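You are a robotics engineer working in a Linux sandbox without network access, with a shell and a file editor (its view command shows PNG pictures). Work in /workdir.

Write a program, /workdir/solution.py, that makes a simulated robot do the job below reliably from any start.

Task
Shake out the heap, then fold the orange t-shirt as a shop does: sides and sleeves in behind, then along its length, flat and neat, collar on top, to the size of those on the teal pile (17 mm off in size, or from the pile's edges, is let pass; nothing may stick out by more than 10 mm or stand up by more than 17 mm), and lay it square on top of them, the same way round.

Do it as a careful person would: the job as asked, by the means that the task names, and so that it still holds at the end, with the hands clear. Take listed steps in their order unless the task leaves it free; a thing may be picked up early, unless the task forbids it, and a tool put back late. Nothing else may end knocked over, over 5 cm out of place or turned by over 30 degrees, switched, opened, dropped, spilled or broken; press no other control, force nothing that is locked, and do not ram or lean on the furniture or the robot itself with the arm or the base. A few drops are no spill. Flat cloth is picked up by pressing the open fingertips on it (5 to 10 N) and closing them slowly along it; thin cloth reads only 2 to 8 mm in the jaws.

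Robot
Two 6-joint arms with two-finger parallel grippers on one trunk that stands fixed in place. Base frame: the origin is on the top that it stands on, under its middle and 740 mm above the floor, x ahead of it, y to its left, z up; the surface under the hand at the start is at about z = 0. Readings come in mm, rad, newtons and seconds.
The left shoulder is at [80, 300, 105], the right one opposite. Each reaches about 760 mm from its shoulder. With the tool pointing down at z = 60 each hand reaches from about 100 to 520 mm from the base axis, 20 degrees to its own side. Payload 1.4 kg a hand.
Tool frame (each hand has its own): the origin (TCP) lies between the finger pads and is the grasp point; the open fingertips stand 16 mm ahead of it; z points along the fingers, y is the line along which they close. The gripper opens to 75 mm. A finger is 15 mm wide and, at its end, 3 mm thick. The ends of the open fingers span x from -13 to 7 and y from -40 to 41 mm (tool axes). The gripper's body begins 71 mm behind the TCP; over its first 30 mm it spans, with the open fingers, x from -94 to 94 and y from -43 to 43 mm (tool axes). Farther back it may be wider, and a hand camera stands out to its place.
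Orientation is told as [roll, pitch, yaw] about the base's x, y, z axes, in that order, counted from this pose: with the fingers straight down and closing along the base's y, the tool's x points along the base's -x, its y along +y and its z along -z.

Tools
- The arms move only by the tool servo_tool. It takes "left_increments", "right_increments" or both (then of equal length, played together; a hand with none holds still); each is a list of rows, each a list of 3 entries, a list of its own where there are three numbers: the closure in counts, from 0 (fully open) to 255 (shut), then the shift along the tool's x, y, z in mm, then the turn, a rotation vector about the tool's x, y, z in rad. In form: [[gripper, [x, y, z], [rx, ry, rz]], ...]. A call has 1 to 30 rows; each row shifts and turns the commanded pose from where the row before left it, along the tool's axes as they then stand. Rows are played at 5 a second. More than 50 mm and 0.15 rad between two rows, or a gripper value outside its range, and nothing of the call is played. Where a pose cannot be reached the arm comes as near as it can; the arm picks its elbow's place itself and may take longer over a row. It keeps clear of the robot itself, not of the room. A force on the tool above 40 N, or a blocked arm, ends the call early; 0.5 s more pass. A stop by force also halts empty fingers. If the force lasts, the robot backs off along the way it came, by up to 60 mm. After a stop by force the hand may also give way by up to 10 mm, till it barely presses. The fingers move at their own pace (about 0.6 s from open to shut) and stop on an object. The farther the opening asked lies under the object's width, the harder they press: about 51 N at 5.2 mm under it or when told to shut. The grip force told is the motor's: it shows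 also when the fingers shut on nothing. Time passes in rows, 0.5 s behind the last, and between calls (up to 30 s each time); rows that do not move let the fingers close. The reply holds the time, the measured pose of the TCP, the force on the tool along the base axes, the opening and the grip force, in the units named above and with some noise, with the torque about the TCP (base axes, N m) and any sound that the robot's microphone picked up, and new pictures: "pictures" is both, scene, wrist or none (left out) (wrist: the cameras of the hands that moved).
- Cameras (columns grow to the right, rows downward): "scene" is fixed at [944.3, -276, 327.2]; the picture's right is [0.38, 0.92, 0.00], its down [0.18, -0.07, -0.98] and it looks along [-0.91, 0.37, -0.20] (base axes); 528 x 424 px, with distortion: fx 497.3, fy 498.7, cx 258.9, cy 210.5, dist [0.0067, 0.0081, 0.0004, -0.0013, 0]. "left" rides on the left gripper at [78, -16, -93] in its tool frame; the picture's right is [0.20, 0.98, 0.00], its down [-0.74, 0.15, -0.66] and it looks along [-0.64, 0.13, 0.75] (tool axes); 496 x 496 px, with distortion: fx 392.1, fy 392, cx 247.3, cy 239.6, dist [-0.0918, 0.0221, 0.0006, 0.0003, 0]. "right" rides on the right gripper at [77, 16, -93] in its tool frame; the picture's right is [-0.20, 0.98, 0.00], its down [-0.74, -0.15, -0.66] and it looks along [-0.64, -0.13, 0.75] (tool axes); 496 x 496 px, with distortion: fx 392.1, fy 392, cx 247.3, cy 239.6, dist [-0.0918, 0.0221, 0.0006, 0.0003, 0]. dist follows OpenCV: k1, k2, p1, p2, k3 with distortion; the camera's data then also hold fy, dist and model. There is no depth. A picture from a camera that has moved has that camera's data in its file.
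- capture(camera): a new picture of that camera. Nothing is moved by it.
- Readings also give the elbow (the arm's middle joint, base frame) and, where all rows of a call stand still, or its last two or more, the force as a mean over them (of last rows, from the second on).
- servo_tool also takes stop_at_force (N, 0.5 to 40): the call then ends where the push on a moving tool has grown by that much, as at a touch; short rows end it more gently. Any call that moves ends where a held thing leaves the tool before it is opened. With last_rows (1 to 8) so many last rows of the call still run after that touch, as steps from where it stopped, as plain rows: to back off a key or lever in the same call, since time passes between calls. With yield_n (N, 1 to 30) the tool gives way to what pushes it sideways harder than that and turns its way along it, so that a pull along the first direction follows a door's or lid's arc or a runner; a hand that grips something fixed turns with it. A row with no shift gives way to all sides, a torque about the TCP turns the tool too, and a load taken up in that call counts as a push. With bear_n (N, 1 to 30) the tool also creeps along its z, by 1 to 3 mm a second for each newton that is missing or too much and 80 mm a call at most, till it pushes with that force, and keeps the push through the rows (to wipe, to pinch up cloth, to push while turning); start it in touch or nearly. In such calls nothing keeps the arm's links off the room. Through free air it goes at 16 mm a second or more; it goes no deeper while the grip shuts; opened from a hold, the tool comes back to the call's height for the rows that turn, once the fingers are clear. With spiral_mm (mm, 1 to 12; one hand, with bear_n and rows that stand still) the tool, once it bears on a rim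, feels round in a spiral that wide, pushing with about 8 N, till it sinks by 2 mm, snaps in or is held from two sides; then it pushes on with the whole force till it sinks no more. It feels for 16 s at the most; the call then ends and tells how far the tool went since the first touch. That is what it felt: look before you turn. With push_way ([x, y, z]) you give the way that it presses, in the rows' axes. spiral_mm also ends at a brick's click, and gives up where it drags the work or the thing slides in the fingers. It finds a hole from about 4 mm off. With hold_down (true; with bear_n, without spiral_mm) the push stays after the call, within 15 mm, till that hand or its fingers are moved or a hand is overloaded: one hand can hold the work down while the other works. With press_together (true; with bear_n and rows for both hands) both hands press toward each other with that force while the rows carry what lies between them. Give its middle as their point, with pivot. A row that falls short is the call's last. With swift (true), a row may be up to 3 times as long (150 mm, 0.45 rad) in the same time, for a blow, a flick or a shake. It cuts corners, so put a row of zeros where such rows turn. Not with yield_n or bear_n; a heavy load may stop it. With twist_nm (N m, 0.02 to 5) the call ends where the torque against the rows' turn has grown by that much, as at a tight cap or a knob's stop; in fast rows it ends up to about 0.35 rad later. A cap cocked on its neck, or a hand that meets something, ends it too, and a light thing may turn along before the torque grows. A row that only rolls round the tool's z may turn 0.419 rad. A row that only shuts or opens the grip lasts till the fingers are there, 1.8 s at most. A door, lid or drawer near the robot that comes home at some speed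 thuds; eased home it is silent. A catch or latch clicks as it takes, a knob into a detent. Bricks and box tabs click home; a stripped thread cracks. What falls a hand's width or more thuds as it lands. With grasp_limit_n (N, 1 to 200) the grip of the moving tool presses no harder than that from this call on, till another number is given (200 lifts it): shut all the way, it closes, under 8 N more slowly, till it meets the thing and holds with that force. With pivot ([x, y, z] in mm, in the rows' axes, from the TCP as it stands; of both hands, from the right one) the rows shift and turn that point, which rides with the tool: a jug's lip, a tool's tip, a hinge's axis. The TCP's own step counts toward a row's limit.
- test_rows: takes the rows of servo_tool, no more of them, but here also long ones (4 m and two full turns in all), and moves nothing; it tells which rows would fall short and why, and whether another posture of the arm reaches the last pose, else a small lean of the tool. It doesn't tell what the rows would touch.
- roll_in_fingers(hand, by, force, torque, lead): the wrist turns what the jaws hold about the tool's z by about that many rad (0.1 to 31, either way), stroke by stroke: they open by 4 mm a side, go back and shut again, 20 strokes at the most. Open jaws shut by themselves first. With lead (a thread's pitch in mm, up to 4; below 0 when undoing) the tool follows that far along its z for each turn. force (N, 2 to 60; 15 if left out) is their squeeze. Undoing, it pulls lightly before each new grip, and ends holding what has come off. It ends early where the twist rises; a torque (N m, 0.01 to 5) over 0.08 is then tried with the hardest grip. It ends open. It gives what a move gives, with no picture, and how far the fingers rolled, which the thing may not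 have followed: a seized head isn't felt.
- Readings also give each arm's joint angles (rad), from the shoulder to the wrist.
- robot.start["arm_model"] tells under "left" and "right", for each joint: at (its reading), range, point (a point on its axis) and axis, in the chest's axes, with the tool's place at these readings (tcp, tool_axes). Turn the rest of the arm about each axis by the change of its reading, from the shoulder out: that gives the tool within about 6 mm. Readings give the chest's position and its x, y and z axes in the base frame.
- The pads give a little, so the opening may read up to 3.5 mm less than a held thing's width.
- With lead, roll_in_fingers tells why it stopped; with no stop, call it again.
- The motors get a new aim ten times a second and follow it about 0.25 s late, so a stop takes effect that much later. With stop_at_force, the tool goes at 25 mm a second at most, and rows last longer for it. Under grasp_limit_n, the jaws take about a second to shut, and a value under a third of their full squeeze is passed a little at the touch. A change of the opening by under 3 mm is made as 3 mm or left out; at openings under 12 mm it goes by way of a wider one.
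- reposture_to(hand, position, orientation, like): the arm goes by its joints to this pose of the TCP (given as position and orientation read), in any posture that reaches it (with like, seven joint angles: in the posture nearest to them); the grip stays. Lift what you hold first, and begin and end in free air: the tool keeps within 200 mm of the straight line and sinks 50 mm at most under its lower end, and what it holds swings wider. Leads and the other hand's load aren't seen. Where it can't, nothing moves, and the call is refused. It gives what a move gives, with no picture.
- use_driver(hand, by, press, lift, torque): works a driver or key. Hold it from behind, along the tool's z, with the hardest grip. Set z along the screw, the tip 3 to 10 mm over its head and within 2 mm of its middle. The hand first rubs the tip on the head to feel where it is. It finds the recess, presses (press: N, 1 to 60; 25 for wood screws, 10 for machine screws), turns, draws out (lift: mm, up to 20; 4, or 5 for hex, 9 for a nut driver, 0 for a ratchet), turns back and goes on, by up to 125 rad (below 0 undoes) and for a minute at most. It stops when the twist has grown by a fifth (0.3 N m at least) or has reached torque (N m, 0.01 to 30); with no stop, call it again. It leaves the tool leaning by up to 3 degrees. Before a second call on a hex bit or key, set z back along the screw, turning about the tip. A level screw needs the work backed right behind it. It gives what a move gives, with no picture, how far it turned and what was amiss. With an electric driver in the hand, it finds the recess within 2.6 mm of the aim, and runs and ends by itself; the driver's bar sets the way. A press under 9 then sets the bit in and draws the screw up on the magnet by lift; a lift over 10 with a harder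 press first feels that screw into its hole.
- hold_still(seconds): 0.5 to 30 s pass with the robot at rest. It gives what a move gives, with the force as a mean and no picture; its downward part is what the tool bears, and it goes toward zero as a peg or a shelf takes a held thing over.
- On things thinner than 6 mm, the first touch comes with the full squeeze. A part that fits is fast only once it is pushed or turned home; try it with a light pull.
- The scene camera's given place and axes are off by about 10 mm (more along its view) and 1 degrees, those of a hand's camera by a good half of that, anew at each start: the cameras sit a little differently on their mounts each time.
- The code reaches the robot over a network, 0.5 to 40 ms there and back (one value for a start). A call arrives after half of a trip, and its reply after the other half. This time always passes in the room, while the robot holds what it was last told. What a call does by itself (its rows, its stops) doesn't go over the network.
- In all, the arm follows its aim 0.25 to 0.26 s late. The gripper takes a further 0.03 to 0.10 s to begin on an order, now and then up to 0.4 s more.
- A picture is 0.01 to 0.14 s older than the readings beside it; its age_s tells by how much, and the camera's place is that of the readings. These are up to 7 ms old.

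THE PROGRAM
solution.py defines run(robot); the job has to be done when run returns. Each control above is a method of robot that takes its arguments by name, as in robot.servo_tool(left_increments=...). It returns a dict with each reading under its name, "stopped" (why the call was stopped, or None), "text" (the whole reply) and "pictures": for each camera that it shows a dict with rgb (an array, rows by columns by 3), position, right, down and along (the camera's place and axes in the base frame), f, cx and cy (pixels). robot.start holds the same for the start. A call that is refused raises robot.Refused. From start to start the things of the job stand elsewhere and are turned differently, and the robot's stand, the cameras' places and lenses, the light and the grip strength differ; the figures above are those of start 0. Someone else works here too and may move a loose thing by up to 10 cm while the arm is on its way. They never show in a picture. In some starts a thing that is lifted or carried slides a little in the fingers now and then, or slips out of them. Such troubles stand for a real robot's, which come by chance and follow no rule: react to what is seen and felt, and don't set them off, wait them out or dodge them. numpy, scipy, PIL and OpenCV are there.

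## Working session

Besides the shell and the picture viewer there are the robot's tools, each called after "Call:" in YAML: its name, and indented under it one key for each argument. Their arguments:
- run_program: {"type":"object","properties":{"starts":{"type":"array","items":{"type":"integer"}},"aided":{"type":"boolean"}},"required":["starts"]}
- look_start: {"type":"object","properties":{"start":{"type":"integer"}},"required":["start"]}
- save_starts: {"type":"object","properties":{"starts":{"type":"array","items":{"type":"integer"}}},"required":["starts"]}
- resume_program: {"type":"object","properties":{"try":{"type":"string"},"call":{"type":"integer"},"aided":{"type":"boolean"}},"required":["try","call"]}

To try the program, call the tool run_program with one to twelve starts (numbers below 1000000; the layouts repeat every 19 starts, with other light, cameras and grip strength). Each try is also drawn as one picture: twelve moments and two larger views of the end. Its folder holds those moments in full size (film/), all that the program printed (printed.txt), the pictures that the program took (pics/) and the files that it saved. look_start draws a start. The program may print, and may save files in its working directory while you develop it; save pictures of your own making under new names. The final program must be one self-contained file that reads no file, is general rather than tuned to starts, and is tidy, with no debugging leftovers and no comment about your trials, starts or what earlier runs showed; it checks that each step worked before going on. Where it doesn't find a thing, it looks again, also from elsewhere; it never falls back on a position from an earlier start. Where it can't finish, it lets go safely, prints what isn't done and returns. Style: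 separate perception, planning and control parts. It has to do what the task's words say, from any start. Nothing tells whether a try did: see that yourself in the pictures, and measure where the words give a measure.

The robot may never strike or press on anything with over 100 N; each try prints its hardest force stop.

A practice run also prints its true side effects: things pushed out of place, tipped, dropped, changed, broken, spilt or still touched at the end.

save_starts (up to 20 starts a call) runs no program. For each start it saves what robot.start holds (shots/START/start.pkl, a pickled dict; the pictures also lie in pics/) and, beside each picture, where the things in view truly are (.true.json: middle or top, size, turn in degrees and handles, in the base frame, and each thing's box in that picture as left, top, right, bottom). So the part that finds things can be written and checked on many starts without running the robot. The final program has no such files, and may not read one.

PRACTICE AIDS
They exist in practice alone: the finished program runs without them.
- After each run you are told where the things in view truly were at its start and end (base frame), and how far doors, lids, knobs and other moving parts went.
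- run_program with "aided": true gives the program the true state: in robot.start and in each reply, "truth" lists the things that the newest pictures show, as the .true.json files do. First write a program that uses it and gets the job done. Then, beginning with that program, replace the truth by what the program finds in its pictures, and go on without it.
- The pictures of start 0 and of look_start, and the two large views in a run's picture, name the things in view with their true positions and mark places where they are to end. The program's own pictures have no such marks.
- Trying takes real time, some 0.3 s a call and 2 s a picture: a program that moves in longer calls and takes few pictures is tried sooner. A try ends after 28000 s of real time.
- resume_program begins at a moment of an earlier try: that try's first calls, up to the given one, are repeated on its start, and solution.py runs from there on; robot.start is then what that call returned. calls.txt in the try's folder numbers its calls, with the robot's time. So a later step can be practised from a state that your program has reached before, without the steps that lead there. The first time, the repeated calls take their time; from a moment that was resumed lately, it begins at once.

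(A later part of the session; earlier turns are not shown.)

```bash
cd /workdir && cat src/b2_plan.py src/c_control.py src/d_survey.py src/x_dev.py
```

```text
# ---------------------------------------------------------------- planning: postures

TOOL_X, TOOL_Y, TOOL_Z = np.eye(3)


@dataclass
class Goal:
    """A place for the fingertips, and wishes: (tool axis, way it should point, weight in mm per rad)."""
    tip: np.ndarray
    wishes: list
    opening: float = 0.0
    firm: tuple = (5.0, 5.0, 5.0)


class Body:
    """An arm at given readings as a set of balls, with how the joints move them."""
    HAND = np.array([[-44, 0, -140], [-44, 0, -90], [-60, 22, -85], [-60, -22, -85], [-20, 0, -35],
                     [30, 0, -110], [78, 0, -93], [0, 0, 5]], float)
    RADII = np.array([45, 45, 65, 54, 36, 36, 40, 50, 40, 40, 40, 45, 45, 45, 45, 35, 35, 22, 15, 30, 12.0])
    MOVED = np.arange(6) < np.array([0, 0, 0, 1, 2, 2, 2, 2, 3, 3, 3, 3, 4] + [6] * 8)[:, None]
    BASE, WRIST = slice(0, 7), slice(12, None)

    def __init__(self, arm, q):
        tcp, tool, points, axes = chain = arm.chain(q)
        rotation, shift = arm.correction(arm.posture(q, chain))
        self.tip, self.tool = rotation @ (tcp + tool @ TIP) + shift, rotation @ tool
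        foot, forearm = lifted(arm.foot, 0), points[3] - points[2]
        share = np.array([[0.25], [0.5], [0.75], [1.0]])
        self.balls = np.vstack([foot + [[0, -70, 0], [0, 70, 0], [0, 0, 35]], points[1],
                                points[1] + share * (points[2] - points[1]),
                                points[2] + share * forearm + (1 - share) * 55 * unit(cross(forearm, axes[2])),
                                points[4], tcp + self.HAND @ tool.T])
        self.heights = self.balls @ rotation[2] + shift[2]
        self.motion = cross(axes, self.balls[:, None] - points) * self.MOVED[..., None]
        self.tip_motion, self.axes = cross(axes, self.tip - points), axes


class Postures:
    """Finds joint readings that meet goals and keep clear of the robot, the table and the pile."""
    POLE = np.array([[14 - 0.084 * z, 0, z, 30] for z in range(0, 560, 40)])
    ARM_GAP, BODY_GAP, TABLE_GAP, JOINT_GAP = 38.0, 18.0, 6.0, 0.1

    def __init__(self, arms):
        self.arms, self.obstacles = arms, np.zeros((0, 4))

    def terms(self, q, bodies, goals):
        """Weighted misfits and their slopes by both arms' joints; the hard ones and the soft ones."""
        hard, soft = [], []

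        def add(kind, misfit, weight, **slopes_by_hand):
            slope = np.zeros((len(misfit), 12))
            for name, block in slopes_by_hand.items():
                slope[:, 6 * HANDS.index(name):][:, :6] = block
            kind.append(weight * np.c_[misfit, slope])

        def too_near(first, radii, second, gap):
            offset = first[:, None] - second[:, :3]
            distance = np.linalg.norm(offset, axis=2)
            short = distance - radii[:, None] - second[:, 3] - gap
            i, j = np.nonzero(short < 0)
            return i, j, short[i, j], (offset[i, j] / distance[i, j, None])[:, None]

        for hand, goal in goals.items():
            body, limits = bodies[hand], self.arms[hand].limits
            add(hard, body.tip - goal.tip, np.c_[list(goal.firm)], **{hand: body.tip_motion.T})
            for axis, way, weight in goal.wishes:
                now = body.tool @ axis
                add(soft, now - way, weight, **{hand: cross(body.axes, now).T})
            over = q[hand] - np.clip(q[hand], limits[:, 0] + self.JOINT_GAP, limits[:, 1] - self.JOINT_GAP)
            add(hard, over, 1500, **{hand: np.diag(over != 0)})
            balls, radii, motion = (part[Body.WRIST] for part in (body.balls, Body.RADII, body.motion))
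            i, j, short, way = too_near(balls, radii, np.c_[body.balls, Body.RADII][Body.BASE], self.BODY_GAP)
            add(hard, short, 3, **{hand: ((motion[i] - body.motion[j]) * way).sum(2)})
            i, _, short, way = too_near(body.balls[4:], Body.RADII[4:], self.POLE, self.BODY_GAP)
            add(hard, short, 3, **{hand: (body.motion[4:][i] * way).sum(2)})
            i, _, short, way = too_near(balls[:-1], radii[:-1], self.obstacles, self.TABLE_GAP)
            add(hard, short, 3, **{hand: (motion[i] * way).sum(2)})
            short = (body.heights - Body.RADII)[Body.WRIST][:-1] - self.TABLE_GAP
            add(hard, short[short < 0], 3, **{hand: motion[:-1][short < 0, :, 2]})
        if len(bodies) == 2:
            left, right = bodies["left"], bodies["right"]
            i, j, short, way = too_near(left.balls, Body.RADII, np.c_[right.balls, Body.RADII], self.ARM_GAP)
            add(hard, short, 3, left=(left.motion[i] * way).sum(2), right=-(right.motion[j] * way).sum(2))
        return np.vstack(hard), np.vstack([np.zeros((0, 13))] + soft)

    def solve(self, goals, start, rounds=25, stay=6.0):
        """Readings near the start that meet the goals, how far they miss (about mm), and the wishes' cost.

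        Hands that have a start but no goal stand still and are kept clear of.
        """
        q = {hand: np.array(angles, float) for hand, angles in start.items()}
        free = np.repeat([hand in goals for hand in HANDS], 6)
        bodies = {hand: Body(self.arms[hand], q[hand]) for hand in q}
        best, damping = None, 400.0
        for _ in range(rounds):
            hard, soft = self.terms(q, bodies, goals)
            drift = stay * np.concatenate([q[hand] - start[hand] for hand in HANDS if hand in goals])
            cost = hard[:, 0] @ hard[:, 0] + soft[:, 0] @ soft[:, 0] + drift @ drift
            if best is None or cost < best[0]:
                settled = best is not None and best[0] - cost < 0.01 * cost + 0.02
                best, damping = (cost, q, hard, soft, drift), damping / 3
                if settled:
                    break
            else:
                damping = damping * 6 + 300
            _, q, hard, soft, drift = best
            terms = np.vstack([hard, soft])
            slope = terms[:, 1:][:, free]
            change = np.zeros(12)
            change[free] = -np.linalg.solve(slope.T @ slope + (damping + stay ** 2) * np.eye(free.sum()),
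                                            slope.T @ terms[:, 0] + stay * drift)
            change *= min(1.0, 0.35 / max(np.abs(change).max(), 1e-9))
            q = {hand: angles + change[6 * HANDS.index(hand):][:6] for hand, angles in q.items()}
            bodies = {hand: Body(self.arms[hand], q[hand]) if hand in goals else bodies[hand] for hand in q}
        _, q, hard, soft, _ = best
        return q, np.linalg.norm(hard[:, 0]) / 3, np.linalg.norm(soft[:, 0])

    def follow(self, courses, start):
        """Paths along the hands' lists of goals, with the worst miss and the worst cost on the way."""
        paths, q, miss, cost = {hand: [] for hand in courses}, start, 0.0, 0.0
        for goals in zip(*courses.values()):
            q, this_miss, this_cost = self.solve(dict(zip(courses, goals)), q)
            miss, cost = max(miss, this_miss), max(cost, this_cost)
            for hand, goal in zip(courses, goals):
                paths[hand].append((q[hand], goal.opening))
        return paths, miss, cost

    def transit(self, ends, start, lowest):
        """Paths through free air to the end readings: evenly by the joints, bent round what is in the way."""
        paths, miss, q = {hand: [] for hand in ends}, 0.0, dict(start)
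        count = int(max(np.abs(ends[hand] - start[hand]).max() for hand in ends) / 0.25) + 1
        for left in range(count, 1, -1):
            q.update({hand: q[hand] + (ends[hand] - q[hand]) / left for hand in ends})
            tips = {hand: self.arms[hand].true_pose(q[hand])[0] for hand in ends}
            goals = {hand: Goal(lifted(tip, max(tip[2], lowest)), [], firm=(0.1, 0.1, 5.0 * (tip[2] < lowest) + 0.1))
                     for hand, tip in tips.items()}
            q, this_miss, _ = self.solve(goals, q, stay=40.0)
            miss = max(miss, this_miss)
            for hand in ends:
                paths[hand].append(q[hand])
        return {hand: paths[hand] + [ends[hand]] for hand in ends}, miss


@dataclass
class Grip:
    """A pinch at an edge: where the inner finger lands, and which way from it the outer one does."""
    point: np.ndarray
    outward: np.ndarray
    opening: float = 36.0
    z: float = 2.0

    def middle(self, share_open=1.0):
        return lifted(self.point + self.outward * self.opening * share_open / 2, self.z)


@dataclass
class Waypoint:
    """Where held cloth is to be, how far it has swung about the vertical, and how the fingers should point."""
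    tip: np.ndarray
    swing: float = 0.0
    pointing: tuple = (0.0, 0.0, -1.0)


def carrying(tool, line, course):
    """Goals that take cloth along a course. The line of its fold, as it lay when gripped, stays level."""
    held = tool.T @ lifted(line, 0)
    return [Goal(w.tip, [(held, lifted(heading(bearing(line) + w.swing), 0), 40), (TOOL_Z, unit(w.pointing), 10)])
            for w in course]


def plan_grips(postures, grips, line, courses, others):
    """The best readings for these grips, from which the courses can be followed; None if there are none."""
    best = np.inf, None
    for signs in itertools.product((1, -1), repeat=len(grips)):
        goals, q = {}, dict(others)
        for (hand, grip), sign in zip(grips.items(), signs):
            arm, across = postures.arms[hand], sign * grip.outward
            roll = wrap(bearing(across) - np.pi / 2 - bearing(grip.point - arm.foot)) * arm.axes[5, 2]
            goals[hand] = Goal(grip.middle(0.5), [(TOOL_Y, lifted(across, 0), 150), (TOOL_Z, -UP, 20)])
            q[hand] = arm.seed(grip.point, roll)
        if any(abs(q[hand][5]) > 2.5 for hand in grips):
            continue
        q, miss, cost = postures.solve(goals, q, stay=1.0)
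        tools = {hand: postures.arms[hand].true_pose(q[hand])[1] for hand in grips}
        total = 10 * miss + cost + 300 * max(abs(tool[2, 1]) for tool in tools.values())
        if total < min(best[0], 200):
            _, miss, cost = postures.follow({hand: carrying(tools[hand], line, courses[hand]) for hand in grips}, q)
            total += 10 * miss + cost
            if total < best[0]:
                best = total, {hand: q[hand] for hand in grips}
    return best
# ---------------------------------------------------------------- control

def closure(opening):
    return int(np.clip(round(255 * (1 - opening / FULL_OPEN)), 0, 255))


class Driver:
    """Moves the arms along paths given in true coordinates, and keeps what they report.

    A path is a list of (joint readings, opening in mm), one for each row.
    """
    ROW_MM, ROW_RAD = 48.0, 0.145

    def __init__(self, robot):
        self.robot, self.reply = robot, robot.start
        chest = np.array(self.reply["chest position"])
        self.arms = {hand: Arm(self.reply["arm_model"][hand], chest) for hand in HANDS}
        self.postures, self.aim, self.told = Postures(self.arms), {}, {}
        self.opening = {hand: FULL_OPEN for hand in HANDS}
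        for hand in HANDS:
            self.take_up(hand)

    def joints(self, hand):
        return np.array(self.reply[hand + "_joint angles"])[Arm.JOINTS]

    def pose(self, hand):
        return self.arms[hand].true_pose(self.joints(hand))

    def aimed(self, hand):
        return self.arms[hand].true_pose(self.aim[hand])

    def width(self, hand):
        return self.reply[hand + "_gripper_width"]

    def take_up(self, hand):
        """Count the next rows from where the hand stands."""
        self.aim[hand] = self.joints(hand)
        self.told[hand] = self.arms[hand].chain(self.aim[hand])[:2]

    def rows_between(self, hand, first, second, pace=1.0):
        (p0, r0), (p1, r1) = (self.arms[hand].chain(q)[:2] for q in (first, second))
        return max(np.linalg.norm(p1 - p0) / self.ROW_MM, np.linalg.norm(turn_between(r0, r1)) / self.ROW_RAD) / pace

    def play(self, paths, pictures="none", swift=False, **options):
        """Play the hands' paths together. Returns whether they were played to the end as asked."""
        count = max(len(path) for path in paths.values())
        paths = {hand: path + path[-1:] * (count - len(path)) for hand, path in paths.items()}
        last, steps = dict(self.aim), []
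        for k in range(count):
            need = max(self.rows_between(hand, last[hand], path[k][0], 3 if swift else 1)
                       for hand, path in paths.items())
            for share in np.linspace(0, 1, 2 if need <= 1 else int(need * 1.15) + 2)[1:]:
                steps.append({hand: (last[hand] + share * (path[k][0] - last[hand]), path[k][1])
                              for hand, path in paths.items()})
            last.update({hand: path[k][0] for hand, path in paths.items()})
        if swift:
            options["swift"] = True
        for first in range(0, len(steps), 30):
            rows = {hand + "_increments": [self.row(hand, *step[hand]) for step in steps[first:first + 30]]
                    for hand in paths}
            self.reply = self.robot.servo_tool(pictures=pictures if first + 30 >= len(steps) else "none",
                                               **rows, **options)
            short = [hand for hand in paths if hand + " hand out of reach" in self.reply["text"]]
            if short or self.reply["stopped"]:
                for hand in paths if self.reply["stopped"] else short:
                    self.take_up(hand)
                return False
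        return True

    def row(self, hand, q, opening):
        (p0, r0), (p1, r1) = self.told[hand], self.arms[hand].chain(q)[:2]
        self.told[hand], self.aim[hand], self.opening[hand] = (p1, r1), q, opening
        return [closure(opening), (r0.T @ (p1 - p0)).tolist(), (r0.T @ turn_between(r0, r1)).tolist()]

    def travel(self, ends, openings=None, lowest=75.0, pictures="none"):
        """Take empty hands through free air to these readings."""
        routes, _ = self.postures.transit(ends, self.aim, lowest)
        count = len(next(iter(routes.values())))
        paths, last = {hand: [] for hand in ends}, dict(self.aim)
        for k in range(count):
            rows = int(max(self.rows_between(hand, last[hand], routes[hand][k], 2) for hand in ends)) + 1
            for hand in ends:
                opening = (openings or self.opening)[hand]
                paths[hand] += [(q, opening) for q in np.linspace(last[hand], routes[hand][k], rows + 1)[1:]]
                last[hand] = routes[hand][k]
        return self.play({hand: path + path[-1:] * (1 if pictures == "none" else 2) for hand, path in paths.items()},
                         pictures, swift=True)

    def follow(self, courses, pictures="none", **options):
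        """Take the hands along lists of goals."""
        paths, miss, _ = self.postures.follow(courses, self.aim)
        return self.play(paths, pictures, **options) and miss < 8

    def straight(self, hand, tip, rows, opening=None):
        """Goals along a straight line, with the tool as it stands."""
        start, tool = self.aimed(hand)
        wishes = [(TOOL_Y, tool[:, 1], 100), (TOOL_Z, tool[:, 2], 30)]
        return [Goal(place, wishes, self.opening[hand] if opening is None else opening)
                for place in np.linspace(start, tip, rows + 1)[1:]]

    def still(self, hand, rows=1, opening=None):
        return [(self.aim[hand], self.opening[hand] if opening is None else opening)] * rows


class Eyes:
    """Aims the hand cameras and takes views."""
    WRISTS = {1: (1.45, 1.2, 1.9), -1: (1.45, 1.94, -1.9)}     # rolled either way, the camera looks down
    FREE_RAY = np.array([0.0, -0.25, 1.0])                      # the middle of what the fingers leave free
    PARK = np.array([-0.45, -0.15, 1.6, 1.4, 1.57, 0.0])

    def __init__(self, driver):
        self.driver, self.mount, self.fingers = driver, {}, {}
        for hand in HANDS:
            place, axes = View(driver.reply["pictures"][hand]).given
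            tcp, tool = driver.told[hand]
            self.mount[hand] = tool.T @ (place - tcp) - TIP, tool.T @ axes

    def posture_for(self, hand, target, roll, height=410.0):
        """Joint readings from which the hand's camera looks down on the target."""
        arm = self.driver.arms[hand]
        place, axes = self.mount[hand]

        def misfit(q):
            tip, tool = arm.true_pose(np.r_[q, self.WRISTS[roll]])
            eye, ray = tip + tool @ place, tool @ axes @ self.FREE_RAY
            hit = eye[:2] - ray[:2] * eye[2] / min(ray[2], -0.2)
            return np.r_[hit - target, 2 * (eye[2] - height), 3000 * min(0.0, q[1] + 0.42), 3000 * max(0.0, q[1] - 0.45)]

        q = np.array([bearing(target - arm.foot) * arm.axes[0, 2] - 0.35 * roll, -0.2, 1.5])
        for _ in range(12):
            residual, jacobian = slopes(misfit, q)
            q = q - np.clip(np.linalg.lstsq(jacobian, residual, rcond=None)[0], -0.25, 0.25)
        return np.r_[q, self.WRISTS[roll]]

    def park(self, *hands):
        self.driver.travel({hand: self.PARK for hand in hands}, dict.fromkeys(hands, FULL_OPEN))

    def look_from(self, postures):
        """Move the given hands to these joint readings and take their cameras' views."""
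        driver = self.driver
        if not driver.travel(postures, dict.fromkeys(postures, FULL_OPEN), pictures="wrist"):
            driver.play({hand: driver.still(hand, 2, FULL_OPEN) for hand in postures}, "wrist")
        return [self.view(hand) for hand in postures]

    def view(self, hand):
        driver = self.driver
        view = View(driver.reply["pictures"][hand], driver.arms[hand], driver.joints(hand))
        if hand in self.fingers:
            view.labels[self.fingers[hand]] = HIDDEN
        for other in HANDS:
            tcp, _, points, _ = driver.arms[other].chain(driver.joints(other))
            foot = lifted(points[0], 0)
            view.hide_links([foot, *points[1:3]] if other == hand else [foot, *points[1:], tcp])
        return view

    def look_at(self, hand, target, roll=None, height=410.0):
        if roll is None:
            roll = 1 if self.driver.aim[hand][5] > 0 else -1
        return self.look_from({hand: self.posture_for(hand, np.asarray(target), roll, height)})[0]


def survey(driver, eyes):
    """Look over the table, find the flat shirt, and calibrate both arms on it."""
    arms, views = driver.arms, []
    eyes.park(*HANDS)
    for swing in (-0.9, -0.35, 0.1):
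        views += eyes.look_from({hand: np.r_[swing, -0.2, 1.45, Eyes.WRISTS[1]] for hand in HANDS})
    for hand, other in (HANDS, HANDS[::-1]):
        driver.travel({other: np.r_[-0.6, -0.2, 1.45, Eyes.WRISTS[1]]})
        views += eyes.look_from({hand: np.r_[0.6, -0.2, 1.45, Eyes.WRISTS[1]]})
    shirt, agreement = match_pattern(whole_table(views, CLOTH_Z))
    if shirt is None:
        raise Trouble("no orange shirt was found")
    corners = shirt.world([[410, 140], [410, -140], [120, 190], [120, -190]])
    for hand, other in (HANDS[::-1], HANDS):
        arm = arms[hand]
        eyes.park(other)
        reach = np.linalg.norm(corners - arm.foot, axis=1)
        for roll in (1, -1):
            for k in np.argsort(reach * -roll):
                if 230 < reach[k] < 700:
                    views.append(eyes.look_at(hand, corners[k], roll))
        for k in np.argsort(np.abs(reach - 440))[:2]:
            out = unit(corners[k] - arm.foot)
            tip = arm.foot + out * np.clip(reach[k] - 20, 260, 500)
            goal = Goal(lifted(tip, 130), [(TOOL_Y, cross(UP, lifted(out, 0)), 50), (TOOL_Z, unit(lifted(0.42 * out, -1)), 50)])
            q, miss, _ = driver.postures.solve({hand: goal}, {hand: arm.seed(tip, 0.0)}, stay=1.0)
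            if miss < 2 and reach[k] < 640:
                views += eyes.look_from(q)
    eyes.park(*HANDS)
    tips = {}
    for hand in HANDS:
        own = [view for view in views if view.arm is arms[hand]]
        mask, tips[hand] = find_fingers(own)
        eyes.fingers[hand] = grown(mask, 3)
        for view in own:
            view.labels[eyes.fingers[hand]] = HIDDEN
    shirt, misfit = calibrate(arms, views, tips, shirt)
    return shirt, misfit, agreement, views


import pickle, time, os, sys
np.set_printoptions(precision=1, suppress=True, linewidth=200)
T0 = time.time()
LOG = open('log.txt', 'w')
def say(*a):
    print(*a, file=LOG, flush=True)
def things(reply, name='orange'):
    t = reply.get('truth') or []
    t = t['things'] if isinstance(t, dict) else t
    return [x for x in t if name in x['name']]
_play = Driver.play
NCALL = [0]
def play(self, paths, *a, **k):
    ok = _play(self, paths, *a, **k)
    r = self.reply
    for h in paths:
        p, R = self.pose(h); c, _ = self.aimed(h)
        say(f"  [{NCALL[0]}] {sys._getframe(1).f_code.co_name + '<' + sys._getframe(2).f_code.co_name:18s} t={r['clock']:.1f} real={time.time()-T0:.0f} {h[0]} aim{c} off{p-c} z{np.round(R[:,2]*100).astype(int)} F{np.array(r[h+'_wrist_force'])} w={r[h+'_gripper_width']}", '' if ok else 'FAIL %s %s' % (r['stopped'], [x for x in r['text'].split('\n') if 'reach' in x]))
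    return ok
Driver.play = play
class Counted:
    def __init__(s, r): s.r = r; s.start = r.start; s.Refused = r.Refused
    def __getattr__(s, n):
        def f(*a, **k):
            NCALL[0] += 1
            return getattr(s.r, n)(*a, **k)
        return f
def tell(d, frame, tag):
    for x in things(d.reply):
        say(tag, 'own', np.c_[frame.local(np.array(x['own_corners'])), np.array(x['own_corners'])[:, 2]].round().astype(int).tolist(), 'neck', frame.local(x['neck']).round(), 'top', x['top_z'], 'open', x['lies_open'], {k: v for k, v in x.items() if k not in ('own_corners', 'neck', 'top_z', 'lies_open', 'corners', 'centre', 'name', 'box')})
def draw(views, frame, name, z=8, ur=(-60, 500), vr=(-300, 300)):
    t = TopView(views, frame, ur, vr, z, 1.0); im = t.rgb.copy()
    for v in (-94.5, 94.5): im[::6, int(v - vr[0])] = (0, 0, 255)
    for u in (0, 217, 434):
        if ur[0] < u < ur[1]: im[int(u - ur[0]), ::6] = (0, 0, 255)
    cv2.imwrite(name + '.png', im[..., ::-1])
import re
START = int(re.findall(r'start(\d+)', os.getcwd())[-1]) if 'start' in os.getcwd() else -1
def setup(robot):
    f = f'/workdir/cache/{START}.pkl'
    r = Counted(robot)
    if os.path.exists(f):
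        s, e, sh, fingers = pickle.load(open(f, 'rb'))
        now = robot.start; r.start = s
        d = Driver(r); eyes = Eyes(d); d.reply = now; eyes.fingers = fingers
        for h in HANDS: d.arms[h].errors = e[h]; d.take_up(h); d.opening[h] = 75. if d.width(h) > 20 else 0.
        shirt = Frame(*sh)
        if now['clock'] == 0: eyes.park(*HANDS)
    else:
        d = Driver(r); eyes = Eyes(d)
        shirt, misfit, agree, views = survey(d, eyes)
        pickle.dump((robot.start, {h: d.arms[h].errors for h in HANDS}, (shirt.origin, shirt.angle), eyes.fingers), open(f, 'wb'))
    return d, eyes, shirt
def snap(d, name, *cams):
    for c in cams:
        cv2.imwrite(f'{name}_{c}.png', d.robot.capture(camera=c)['pictures'][c]['rgb'][..., ::-1])
def overview(d, eyes, shirt, name, z=8):
    V = []
    for h, pts in (('left', [(110, 90), (340, 90)]), ('right', [(110, -90), (340, -90)])):
        for p in pts: V.append(eyes.look_at(h, shirt.world(p), 1))
        eyes.park(h)
    draw(V, shirt, name, z); tell(d, shirt, name)
    return V
```

```bash
cd /workdir && cat dev/prim2.py dev/prim3.py dev/prim6.py dev/prim7.py
```

```text
LINE = 94.5
def hover(d, eyes, h, g, q, z=55):
    tool = d.arms[h].true_pose(q[h])[1]
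    wishes = [(TOOL_Y, unit(tool[:, 1] * [1, 1, 0]), 200), (TOOL_Z, tool[:, 2], 30)]
    above, _, _ = d.postures.solve({h: Goal(g.middle() + z * UP, wishes)}, {**d.aim, **q})
    return eyes.look_from({h: above[h]})[0]
def pinch(d, grips, q, force=7., rows=6, lead=8.):
    P = d.postures
    tools = {h: d.arms[h].true_pose(q[h])[1] for h in grips}
    wishes = {h: [(TOOL_Y, unit(tools[h][:, 1] * [1, 1, 0]), 200), (TOOL_Z, tools[h][:, 2], 30)] for h in grips}
    ok = d.follow({h: [Goal(g.middle() + z * UP, wishes[h], g.opening) for z in (50, 35, 14)] for h, g in grips.items()})
    fix = {h: 0.7 * (g.middle() - d.pose(h)[0]) * [1, 1, 0] for h, g in grips.items()}
    shares = np.r_[1, np.linspace(1, 0, rows + 1)[1:], 0]
    paths, miss, _ = P.follow({h: [Goal(g.middle(s) + fix[h] - lifted(g.outward * lead * (s < 1), 0), wishes[h], g.opening * s) for s in shares] for h, g in grips.items()}, d.aim)
    press = {h: [(d.arms[h].pressing(x, force), w) for x, w in paths[h]] for h in grips}
    ok &= d.play({h: paths[h][:1] + press[h][:1] * 2 for h in grips}, 'wrist')
    landed = {}
    for h, g in grips.items():
        tip, tool = d.pose(h)
        landed[h] = tip[:2] - g.outward * d.width(h) / 2
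        e = landed[h] - g.point
        say('   landed', h, 'out', round(e @ g.outward, 1), 'side', round(cross(lifted(g.outward, 0), lifted(e, 0))[2], 1), 'tipz', round(tip[2], 1), 'level', round(tool[2, 1], 3))
    ok &= d.play({h: press[h][1:] for h in grips}, 'wrist')
    shift = {h: d.pose(h)[0][:2] - landed[h] for h in grips}
    say('   shift', shift, 'miss', miss, ok, [d.width(h) for h in grips])
    return landed, shift
def arc(start, end, H, swing, toward, lean, k, z0=4, z1=14, bulge=np.zeros(2)):
    out = []
    for s in np.linspace(0, 1, k + 1)[1:]:
        t = np.pi * s; a = (1 - np.cos(t)) / 2
        out.append(Waypoint(lifted(start + a * (end - start) + bulge * np.sin(t), z0 + (z1 - z0) * s + H * np.sin(t)), swing * a, lifted(np.tan(lean * s) * toward, -1)))
    return out
def carrying(tool, line, course):
    held = tool.T @ lifted(line, 0)
    return [Goal(w.tip, [(held, lifted(heading(bearing(line) + w.swing), 0), 40), (TOOL_Z, unit(w.pointing), 20)]) for w in course]
def fold_part(d, eyes, shirt, sg, h, name, g, n, anchor, radius, span=36, H=45, lean=.7, du=0., dv=0., bulge=0., back=(30, 15), look=True, z1=14):
    m = np.array([1, sg]); g, n, anchor = np.array(g, float) * m, unit(n) * m, np.array(anchor, float) * m
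    part = shirt
    if look:
        V = [eyes.look_at(h, shirt.world(anchor - [0, 30 * sg]), 1)]
        part, agree = find_part(V, shirt, anchor, radius, 70, .7); draw(V, shirt, name + '_before')
        say(name, 'part', shirt.local(part.world(anchor)) - anchor, round(part.angle - shirt.angle, 2), round(agree, 2))
    line = n if abs(n[0]) > abs(n[1]) else np.array([n[1], -n[0]])
    def plan(part, uv, start, k):
        end = shirt.world([uv[0] + du, sg * (2 * LINE + 10 + dv) - uv[1]])
        swing = wrap(bearing((line * [1, -1]) @ shirt.axes) - bearing(line @ part.axes))
        return arc(start, end, H, swing, sg * ((n * [-1, 1] * sg if abs(n[1]) > .7 else [0, 1]) @ shirt.axes), lean, k, z1=z1, bulge=bulge * shirt.axes[0])
    def grip(part):
        G = Grip(part.world(g), n @ part.axes, span)
        cost, q = plan_grips(d.postures, {h: G}, line @ part.axes, {h: plan(part, g, G.point, 5)}, d.aim)
        say(name, 'plan cost', cost)
        if q is None: raise Trouble('no plan')
        return G, q
    G, q = grip(part)
    v = hover(d, eyes, h, G, q)
    near, agree = find_part([v], part, anchor, radius, 14, .12, cell=1.0)
    say(name, 'near', part.local(near.world(anchor)) - anchor, round(near.angle - part.angle, 2), round(agree, 2))
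    if agree > .2:
        part = near; G = Grip(part.world(g), n @ part.axes, span)
    landed, shift = pinch(d, {h: G}, q); tell(d, shirt, name + ' pinched'); w = d.width(h)
    course = plan(part, part.local(landed[h]), d.pose(h)[0][:2], 14)
    C = carrying(d.pose(h)[1], line @ part.axes, course)
    d.follow({h: C[:7]}, 'wrist'); tell(d, shirt, name + ' top')
    d.follow({h: C[7:]}, 'wrist'); tell(d, shirt, name + ' over'); w = (w, d.width(h))
    d.play({h: d.still(h, 2, 26)})
    away = -unit(np.array(course[-1].pointing)[:2]) if lean else -sg * shirt.axes[1]
    p = d.aimed(h)[0] + lifted(back[0] * away, back[1])
    d.follow({h: d.straight(h, p, 3) + d.straight(h, p + 45 * UP, 1)}, 'wrist'); tell(d, shirt, name + ' left')
    return w
def label(name, txt):
    im = cv2.imread(name + '.png')
    for k, t in enumerate(txt.split('|')): cv2.putText(im, t, (5, 500 + 25 * k), 0, 0.7, (255, 0, 0), 2)
    cv2.imwrite(name + '.png', im)
def widths(V, frame, z=8, us=(20, 60, 120, 200, 280, 350, 420)):
    t = TopView(V, frame, (-60, 500), (-300, 300), z, 2.0); b = t.blob(ORANGE)
    return [(int(t.v[b[int((u + 60) / 2)]].min()), int(t.v[b[int((u + 60) / 2)]].max())) if b[int((u + 60) / 2)].any() else None for u in us]
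def stand(d, h, p, across, z, opening):
    g = Grip(np.array(p) - across * opening / 4, across, opening, z)
    cost, q = plan_grips(d.postures, {h: g}, across, {h: [Waypoint(g.middle(.5))]}, d.aim)
    tool = d.arms[h].true_pose(q[h])[1]
    return q, [(TOOL_Y, unit(tool[:, 1] * [1, 1, 0]), 200), (TOOL_Z, tool[:, 2], 30)]
def pat(d, h, points, across, force=8., opening=40., z=6, high=50):
    q, wishes = stand(d, h, points[0], across, z, opening)
    a, _, _ = d.postures.solve({h: Goal(lifted(points[0], high + 20), wishes)}, {**d.aim, **q})
    d.travel({h: a[h]}, {h: opening})
    for p in points:
        paths, _, _ = d.postures.follow({h: [Goal(lifted(p, k), wishes, opening) for k in (high, z + 15, z)]}, d.aim)
        P = paths[h]
        d.play({h: P + [(d.arms[h].pressing(P[-1][0], force), opening)] * 2})
        d.play({h: P[::-1][1:]})
def slide(d, h, a, b, across, force=4., opening=70., z=8, swing=0., n=10):
    q, wishes = stand(d, h, a, across, z, opening)
    top, _, _ = d.postures.solve({h: Goal(lifted(a, z + 70), wishes)}, {**d.aim, **q})
    d.travel({h: top[h]}, {h: opening})
    d.follow({h: [Goal(lifted(a, z + k), wishes, opening) for k in (45, 20)]})
    G = [Goal(lifted(a + t * (b - a), z), [(TOOL_Y, turn(UP * swing * t) @ wishes[0][1], 200), wishes[1]], opening) for t in np.r_[0, 0, np.linspace(0, 1, n + 1), 1]]
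    paths, _, _ = d.postures.follow({h: G}, d.aim)
    d.play({h: [(d.arms[h].pressing(x, force), w) for x, w in paths[h]]}, 'both')
    d.follow({h: d.straight(h, d.pose(h)[0] + 70 * UP, 3)}, 'both')
def status(d, f, tag):
    x = things(d.robot.capture(camera='scene'))[0]
    say(tag, 'top', x['top_z'], 'mean', x['centre'][2], 'centre', f.local(x['centre']).round(), 'neck', f.local(x['neck']).round(), 'own', np.c_[f.local(np.array(x['own_corners'])), np.array(x['own_corners'])[:, 2]].round().astype(int).tolist())
def measure(V, frame, z=10):
    t = TopView(V, frame, (-100, 520), (-250, 250), z, 2.0); b = t.blob(ORANGE)
    rows = np.nonzero(b.sum(1) > 25)[0]; rows = rows[len(rows) // 8: -len(rows) // 8]
    mid = np.array([t.v[b[r]][[0, -1]].mean() for r in rows]); k, c = np.polyfit(t.u[rows], mid, 1)
    f = Frame(frame.world([0, c]), frame.angle + np.arctan(k)); p = f.local(frame.world(t.uv[b]))
    u0, u1 = np.percentile(p[:, 0], [.1, 99.5]); w = np.median(b[rows].sum(1)) * 2
    return Frame(f.world([u0, 0]), f.angle), u1 - u0, w
def pile_truth(d):
    x = max(things(d.robot.capture(camera='scene'), 'teal') or things(d.robot.start, 'teal'), key=lambda x: x['centre'][2])
    a = np.radians(x['yaw'] - 90)
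    return Frame(np.array(x['centre'][:2]) - 114.5 * heading(a), a)
def grab(d, eyes, grips, line, courses, force=7.):
    cost, q = plan_grips(d.postures, grips, line, courses, d.aim); say('plan cost', cost)
    if q is None: raise Trouble('no plan')
    above = {}
    for h, g in grips.items():
        tool = d.arms[h].true_pose(q[h])[1]
        above[h] = Goal(g.middle() + 65 * UP, [(TOOL_Y, unit(tool[:, 1] * [1, 1, 0]), 200), (TOOL_Z, tool[:, 2], 30)])
    a, _, _ = d.postures.solve(above, {**d.aim, **q})
    d.travel({h: a[h] for h in grips}, {h: g.opening for h, g in grips.items()})
    return pinch(d, grips, q, force)
def hem_up(d, eyes, f, L, jobs, H=130, lean=.5):
    grips = {h: Grip(f.world([L - 7 - 38, v]), f.axes[0], 38, 4) for h, v in jobs.items()}
    def course(h, uv, start, k): return arc(start, f.world([2 * 229 - 15 - uv[0], uv[1]]), H, 0, f.axes[0], lean, k, z0=6, z1=30)
    landed, shift = grab(d, eyes, grips, f.axes[1], {h: course(h, f.local(g.point), g.point, 5) for h, g in grips.items()})
    tell(d, f, 'hem pinched')
    C = {h: carrying(d.pose(h)[1], f.axes[1], course(h, f.local(landed[h]), d.pose(h)[0][:2], 20)) for h in jobs}
    d.follow({h: c[:10] for h, c in C.items()}, 'both'); tell(d, f, 'hem top')
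    d.follow({h: c[10:] for h, c in C.items()}, 'both'); tell(d, f, 'hem over')
    d.play({h: d.still(h, 2, 28) for h in jobs})
    d.follow({h: d.straight(h, d.aimed(h)[0] + lifted(-25 * f.axes[0], 20), 3) + d.straight(h, d.aimed(h)[0] + lifted(-25 * f.axes[0], 70), 1) for h in jobs}, 'both')
    eyes.park(*jobs)
def free_posture(d, h, tip):
    arm = d.arms[h]; out = unit(tip[:2] - arm.foot)
    wishes = [(TOOL_Y, cross(UP, lifted(out, 0)), 60), (TOOL_Z, -UP, 20)]
    q, miss, cost = d.postures.solve({h: Goal(tip, wishes)}, {**d.aim, h: arm.seed(tip, 0.)}, stay=1.)
    return q[h], 10 * miss + cost
def pat2(d, eyes, points, z=3., high=45., force=6., opening=20., hands=HANDS):
    costs = {h: sum(min(free_posture(d, h, lifted(p, z))[1], 100) for p in points) for h in hands}
    h = min(costs, key=costs.get); path = []
    for p in points:
        low, cost = free_posture(d, h, lifted(p, z))
        if cost > 40: say('   skip pat', p, cost); continue
        tool = d.arms[h].true_pose(low)[1]; wishes = [(TOOL_Y, tool[:, 1], 60), (TOOL_Z, tool[:, 2], 20)]
        mid, top = (d.postures.solve({h: Goal(lifted(p, z + k), wishes)}, {h: low})[0][h] for k in (high * .45, high))
        press = d.arms[h].pressing(low, force)
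        path += [(q, opening) for q in (top, top, mid, press, press, mid, top)]
    d.travel({h: path[0][0]}, {h: opening}, lowest=z + high + 25)
    d.play({h: path})
    return h
def fold_side(d, eyes, shirt, sg, h, name, at=.35, span=24, margin=4, H=50, lean=.7, du=-12., bulge=30., line_v=LINE, z1=14, back=(45, 5), wide=40):
    m = np.array([1, sg]); n = unit([.54, .84]) * m; anchor = np.array([125., 225]) * m
    g = (np.array([97, 261.]) + at * np.array([89, -57.])) * m - (span + margin) * n
    line = np.array([n[1], -n[0]])
    def plan(part, body, uv, start, k):
        v = sg * (2 * line_v + 10) - uv[1]
        swing = wrap(bearing((line * [1, -1]) @ body.axes) - bearing(line @ part.axes))
        return arc(start, body.world([uv[0] + du, v]), H, swing, (n * [-1, 1]) @ body.axes, lean, k, z1=z1, bulge=bulge * body.axes[0])
    G = Grip(shirt.world(g), n @ shirt.axes, span)
    cost, q = plan_grips(d.postures, {h: G}, line @ shirt.axes, {h: plan(shirt, shirt, g, G.point, 5)}, d.aim)
    say(name, 'plan cost', cost)
    if q is None: raise Trouble('no plan')
    part, agree = find_part([hover(d, eyes, h, G, q)], shirt, anchor, 75, 24, .2, cell=1.0)
    say(name, 'near', shirt.local(part.world(anchor)) - anchor, round(part.angle - shirt.angle, 2), round(agree, 2))
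    G = Grip(part.world(g), n @ part.axes, span)
    landed, shift = pinch(d, {h: G}, q); w = d.width(h)
    course = plan(part, Frame(shirt.origin + shift[h], shirt.angle), part.local(landed[h]), d.pose(h)[0][:2], 16)
    d.follow({h: carrying(d.pose(h)[1], line @ part.axes, course)}, 'wrist'); w = (w, d.width(h))
    let_go(d, [h], -(n * [-1, 1]) @ shirt.axes, wide, back)
    return w
def let_go(d, hs, way, wide, back):
    d.play({h: d.still(h, 2, wide) for h in hs})
    p = {h: d.aimed(h)[0] + lifted(back[0] * way, back[1]) for h in hs}
    d.follow({h: d.straight(h, p[h], 4) + d.straight(h, p[h] + 50 * UP, 1) for h in hs})
def hem_up(d, eyes, f, L, jobs, H=130, lean=.5, span=26, drag=45, to=-5., wide=40, back=(40, 5)):
    grips = {h: Grip(f.world([L - 5 - span, v]), f.axes[0], span, 3) for h, v in jobs.items()}
    def course(h, uv, start, k):
        out = start + drag * f.axes[0]
        return [Waypoint(lifted(start + t * drag * f.axes[0], 6 + 10 * t)) for t in np.linspace(0, 1, k // 5 + 1)[1:]] + arc(out, f.world([to + drag + L - uv[0], uv[1]]), H, 0, f.axes[0], lean, k, z0=16, z1=28)
    landed, shift = grab(d, eyes, grips, f.axes[1], {h: course(h, f.local(g.point), g.point, 5) for h, g in grips.items()})
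    C = {h: carrying(d.pose(h)[1], f.axes[1], course(h, f.local(landed[h]), d.pose(h)[0][:2], 20)) for h in jobs}
    d.follow({h: c[:14] for h, c in C.items()}, 'both'); tell(d, f, 'hem top')
    d.follow({h: c[14:] for h, c in C.items()}, 'both'); tell(d, f, 'hem over')
    let_go(d, list(jobs), -f.axes[0], wide, back)
    eyes.park(*jobs)
def transfer(d, eyes, f, L, pile, h='left', span=32, margin=-4, H=272, us=-35., ue=212., dip=15., power=1.5, back=(40, 5), lean=.5, hang=215.):
    arm = d.arms[h]
    g = Grip(f.world([L - margin - span, 0]), f.axes[0], span, 4)
    def course(start, k, sw):
        a = f.world([L - 70, 0]) - arm.foot; b = pile.world([us, 0]) - arm.foot
        ra, rb, ta, tb = np.linalg.norm(a), np.linalg.norm(b), bearing(a), bearing(b)
        out = [Waypoint(np.r_[start + (a + arm.foot - start) * t, 6 + (H - 6) * t]) for t in np.linspace(0, 1, k + 1)[1:]]
        out += [Waypoint(lifted(arm.foot + (ra + t * (rb - ra)) * heading(ta + t * (tb - ta)), H), sw * t) for t in np.linspace(0, 1, 2 * k + 1)[1:]]
        z0 = 42 + hang - dip
        out += [Waypoint(lifted(pile.world([us, 0]), H + t * (z0 - H)), sw) for t in np.linspace(0, 1, k // 3 + 1)[1:]]
        for t in np.linspace(0, np.pi / 2, 5 * k // 3 + 1)[1:]:
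            s, c = np.sin(t), np.cos(t); r = (s ** power + abs(c) ** power) ** (-1 / power)
            out.append(Waypoint(lifted(pile.world([us + (ue - us) * s * r, 0]), 56 + (z0 - 56) * c * r), sw, lifted(-lean * s * pile.axes[0], -1)))
        return out
    sw = wrap(pile.angle - f.angle) + np.pi
    grab(d, eyes, {h: g}, f.axes[1], {h: course(g.point, 3, sw)}, 8); tell(d, f, 'fold pinched')
    C = carrying(d.pose(h)[1], f.axes[1], course(d.pose(h)[0][:2], 12, sw))
    for a, b in ((0, 12), (12, 36), (36, 40), (40, 46), (46, 52), (52, 60)):
        d.follow({h: C[a:b]}, 'both'); tell(d, pile, 'carry%d tip %s' % (b, np.r_[pile.local(d.pose(h)[0]), d.pose(h)[0][2]].round()))
        say('      neck z', [x['neck'][2] for x in things(d.reply)])
    let_go(d, [h], pile.axes[0], 45, back)
def shift_pile(d, eyes, pile, move):
    c = pile.world([114, 0]); slide(d, 'left', c, c + move, pile.axes[1], z=42)
    eyes.look_at('left', c + move, 1)
    x = things(d.reply, 'teal'); say('pile', [(k['centre'], k['yaw']) for k in x], 'wanted', c + move)
    x = max(x, key=lambda x: x['centre'][2]); a = np.radians(x['yaw'] - 90)
    return Frame(np.array(x['centre'][:2]) - 114.5 * heading(a), a)
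def hem_up(d, eyes, f, L, W, inset=16., H=125, lean=.5, span=42, margin=7., drag=40, to=-5., wide=50, back=(50, 5), force=7.):
    grips = {h: Grip(f.world([L - margin - span, sg * (W / 2 - inset)]), f.axes[0], span, 3) for h, sg in zip(HANDS, (1, -1))}
    def course(uv, start, k):
        out = start + drag * f.axes[0]
        return [Waypoint(lifted(start + t * drag * f.axes[0], 6 + 10 * t)) for t in np.linspace(0, 1, k // 5 + 1)[1:]] + arc(out, f.world([to + drag + L - uv[0], uv[1]]), H, 0, f.axes[0], lean, k, z0=16, z1=28)
    landed, shift = grab(d, eyes, grips, f.axes[1], {h: course(f.local(g.point), g.point, 5) for h, g in grips.items()}, force)
    w = [d.width(h) for h in HANDS]
    C = {h: carrying(d.pose(h)[1], f.axes[1], course(f.local(landed[h]), d.pose(h)[0][:2], 20)) for h in HANDS}
    d.follow({h: c[:14] for h, c in C.items()}, 'both'); tell(d, f, 'hem top')
    d.follow({h: c[14:] for h, c in C.items()}, 'both'); tell(d, f, 'hem over')
    let_go(d, list(HANDS), -f.axes[0], wide, back)
    eyes.park(*HANDS)
    return w
def slide2(d, h, a, b, z=8, force=4., opening=70.):
    """a, b: frames whose origin is the place pressed."""
    sw = b.angle - a.angle
    n = int(max(np.linalg.norm(b.origin - a.origin) / 12, abs(sw) / .09)) + 2
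    way = [(a.origin + min(1, 1.5 * t) * (b.origin - a.origin), sw * np.clip((t - .15) / .85, 0, 1)) for t in np.linspace(0, 1, n)]
    best = np.inf, None
    for ang in np.arange(0, 2 * np.pi, np.pi / 6):
        arm = d.arms[h]; roll = wrap(ang - np.pi / 2 - bearing(a.origin - arm.foot)) * arm.axes[5, 2]
        if abs(roll) > 2.1: continue
        G = lambda k: [Goal(lifted(p, z), [(TOOL_Y, lifted(heading(ang + s), 0), 150), (TOOL_Z, -UP, 20)], opening) for p, s in way[::k] + way[-1:]]
        q, miss, cost = d.postures.solve({h: G(1)[0]}, {**d.aim, h: arm.seed(a.origin, roll)}, stay=1.)
        paths, miss, cost = d.postures.follow({h: G(4)}, q)
        total = 10 * miss + cost + 3 * max(abs(x[5]) for x, _ in paths[h])
        if total < best[0]: best = total, q, G(1)
    say('slide cost', best[0]); _, q, G = best
    top = d.postures.solve({h: Goal(G[0].tip + 75 * UP, G[0].wishes)}, q)[0]
    d.travel({h: top[h]}, {h: opening}, lowest=z + 70)
    d.follow({h: [Goal(G[0].tip + k * UP, G[0].wishes, opening) for k in (50, 25)]})
    paths, _, _ = d.postures.follow({h: G[:1] * 2 + G + G[-1:]}, d.aim)
    d.play({h: [(d.arms[h].pressing(x, force), w) for x, w in paths[h]]})
    d.follow({h: [Goal(G[-1].tip + k * UP, G[-1].wishes, opening) for k in (10, 40, 75)]})
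HALF = np.array([114.5, 94.5])
def pushed(pile, f, w, s):
    t = w * s
    return Frame(pile.world(s * (np.sinc(t / np.pi) * f + np.sin(t / 2) * np.sinc(t / 2 / np.pi) * np.array([-f[1], f[0]]))), pile.angle + t)
def plan_push(d, pile, target, rho=95.):
    best = np.linalg.norm(np.r_[pile.origin - target.origin, 100 * wrap(pile.angle - target.angle)]), None
    for k in range(4):
        n = heading(k * np.pi / 2); t = heading((k + 1) * np.pi / 2)
        for a in np.linspace(-1, 1, 31) * (HALF[1 - k % 2] - 42):
            c = a * t - HALF[k % 2] * n
            for beta in np.linspace(-.35, .35, 9):
                f = heading(k * np.pi / 2 + beta); w = (c[0] * f[1] - c[1] * f[0]) / rho ** 2
                for s in np.r_[np.arange(5, 60, 5), np.arange(60, 500, 15)]:
                    if abs(w * s) > 1.2: break
                    e = pushed(pile, f, w, s)
                    miss = np.linalg.norm(np.r_[e.origin - target.origin, 100 * wrap(e.angle - target.angle)])
                    if miss < best[0]:
                        pts = np.array([pile.world(c - 25 * n), pushed(pile, f, w, s / 2).world(c), e.world(c)])
                        for h in HANDS:
                            r = np.linalg.norm(pts - d.arms[h].foot, axis=1)
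                            if r.min() > 185 and r.max() < 520: best = miss, (h, c, n, f, w, s); break
    return best
def push(d, pile, h, c, n, f, w, s, lean=.3, z=14):
    frames = [pushed(pile, f, w, x) for x in np.linspace(0, s, int(s / 14) + 2)]
    way = [(pile.world(c - k * n), pile) for k in (28, 16, 6)] + [(e.world(c - 4 * n), e) for e in frames]
    best = np.inf, None
    for sign in (1, -1):
        G = [Goal(lifted(p, z), [(TOOL_Y, lifted(sign * np.array([-n[1], n[0]]) @ e.axes, 0), 150), (TOOL_Z, unit(lifted(np.tan(lean) * n @ e.axes, -1)), 20)], FULL_OPEN) for p, e in way]
        arm = d.arms[h]; roll = wrap(bearing(G[0].wishes[0][1]) - np.pi / 2 - bearing(way[0][0] - arm.foot)) * arm.axes[5, 2]
        if abs(roll) > 2.5: continue
        q, miss, cost = d.postures.solve({h: G[0]}, {**d.aim, h: arm.seed(way[0][0], roll)}, stay=1.)
        _, miss, cost = d.postures.follow({h: G[::4] + G[-1:]}, q)
        if 10 * miss + cost < best[0]: best = 10 * miss + cost, q, G
    say('push cost', best[0]); _, q, G = best
    top = d.postures.solve({h: Goal(G[0].tip + 90 * UP, G[0].wishes)}, q)[0]
    d.travel({h: top[h]}, {h: FULL_OPEN}, lowest=100)
    back = G[-1].tip - lifted(25 * n @ frames[-1].axes, 0)
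    d.follow({h: [Goal(G[0].tip + k * UP, G[0].wishes, FULL_OPEN) for k in (60, 30, 10, 0)] + G + G[-1:]}, 'both')
    d.follow({h: [Goal(back + k * UP, G[-1].wishes, FULL_OPEN) for k in (0, 0, 45, 90)]})
    return frames[-1]
def pile_now(d, eyes, where, h='left'):
    eyes.look_at(h, where, 1)
    x = max(things(d.reply, 'teal'), key=lambda x: x['centre'][2])
    return Frame(np.array(x['centre'][:2]), np.radians(x['yaw'] - 90))
def move_pile(d, eyes, pile, target, good):
    for k in range(5):
        e = np.linalg.norm(np.r_[pile.origin - target.origin, 100 * wrap(pile.angle - target.angle)])
        miss, p = plan_push(d, pile, target)
        say('pile', pile.origin, round(np.degrees(pile.angle)), 'target', target.origin, round(np.degrees(target.angle)), 'err', round(e), 'plan', round(miss), p)
        if e < good or p is None: break
        eyes.park(*[h for h in HANDS if h != p[0]])
        guess = push(d, pile, *p); pile = pile_now(d, eyes, guess.origin, p[0])
        say('   expected', guess.origin, round(np.degrees(guess.angle)))
    return pile
def transfer(d, eyes, f, L, W, pile, inset=24., span=40, margin=-4, H=275, us=-45., ue=220., dip=10., power=1.5, back=(40, 5), lean=.5, hang=212., spread=2.):
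    side = dict(zip(HANDS, (1, -1))); v = W / 2 - inset
    grips = {h: Grip(f.world([L - margin - span, -sg * v]), f.axes[0], span, 4) for h, sg in side.items()}
    sw = wrap(pile.angle - f.angle - np.pi)
    def course(h, start, k):
        y = side[h] * (v + spread); a, b = f.world([L - 70, 0]), pile.world([us, 0])
        out = [Waypoint(np.r_[start + (f.world([L - 70, -y]) - start) * t, 6 + (H - 6) * t]) for t in np.linspace(0, 1, k + 1)[1:]]
        out += [Waypoint(lifted(Frame(a + t * (b - a), pile.angle - sw * (1 - t)).world([0, y]), H), sw * t) for t in np.linspace(0, 1, k + 1)[1:]]
        z0 = 42 + hang - dip
        out += [Waypoint(lifted(pile.world([us, y]), H + t * (z0 - H)), sw) for t in np.linspace(0, 1, k // 3 + 1)[1:]]
        for t in np.linspace(0, np.pi / 2, 5 * k // 3 + 1)[1:]:
            s, c = np.sin(t), np.cos(t); r = (s ** power + abs(c) ** power) ** (-1 / power)
            out.append(Waypoint(lifted(pile.world([us + (ue - us) * s * r, y]), 56 + (z0 - 56) * c * r), sw, lifted(-lean * s * pile.axes[0], -1)))
        return out
    grab(d, eyes, grips, f.axes[1], {h: course(h, g.point, 3) for h, g in grips.items()}, 8); tell(d, f, 'fold pinched')
    C = {h: carrying(d.pose(h)[1], f.axes[1], course(h, d.pose(h)[0][:2], 12)) for h in HANDS}
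    for a, b in ((0, 12), (12, 28), (28, 38), (38, 48)):
        d.follow({h: C[h][a:b] for h in HANDS}, 'both'); tell(d, pile, 'carry%d tips %s' % (b, [np.r_[pile.local(d.pose(h)[0]), d.pose(h)[0][2]].round() for h in HANDS]))
        say('      neck z', [x['neck'][2] for x in things(d.reply)])
    let_go(d, list(HANDS), pile.axes[0], 45, back)
    eyes.park(*HANDS)
```

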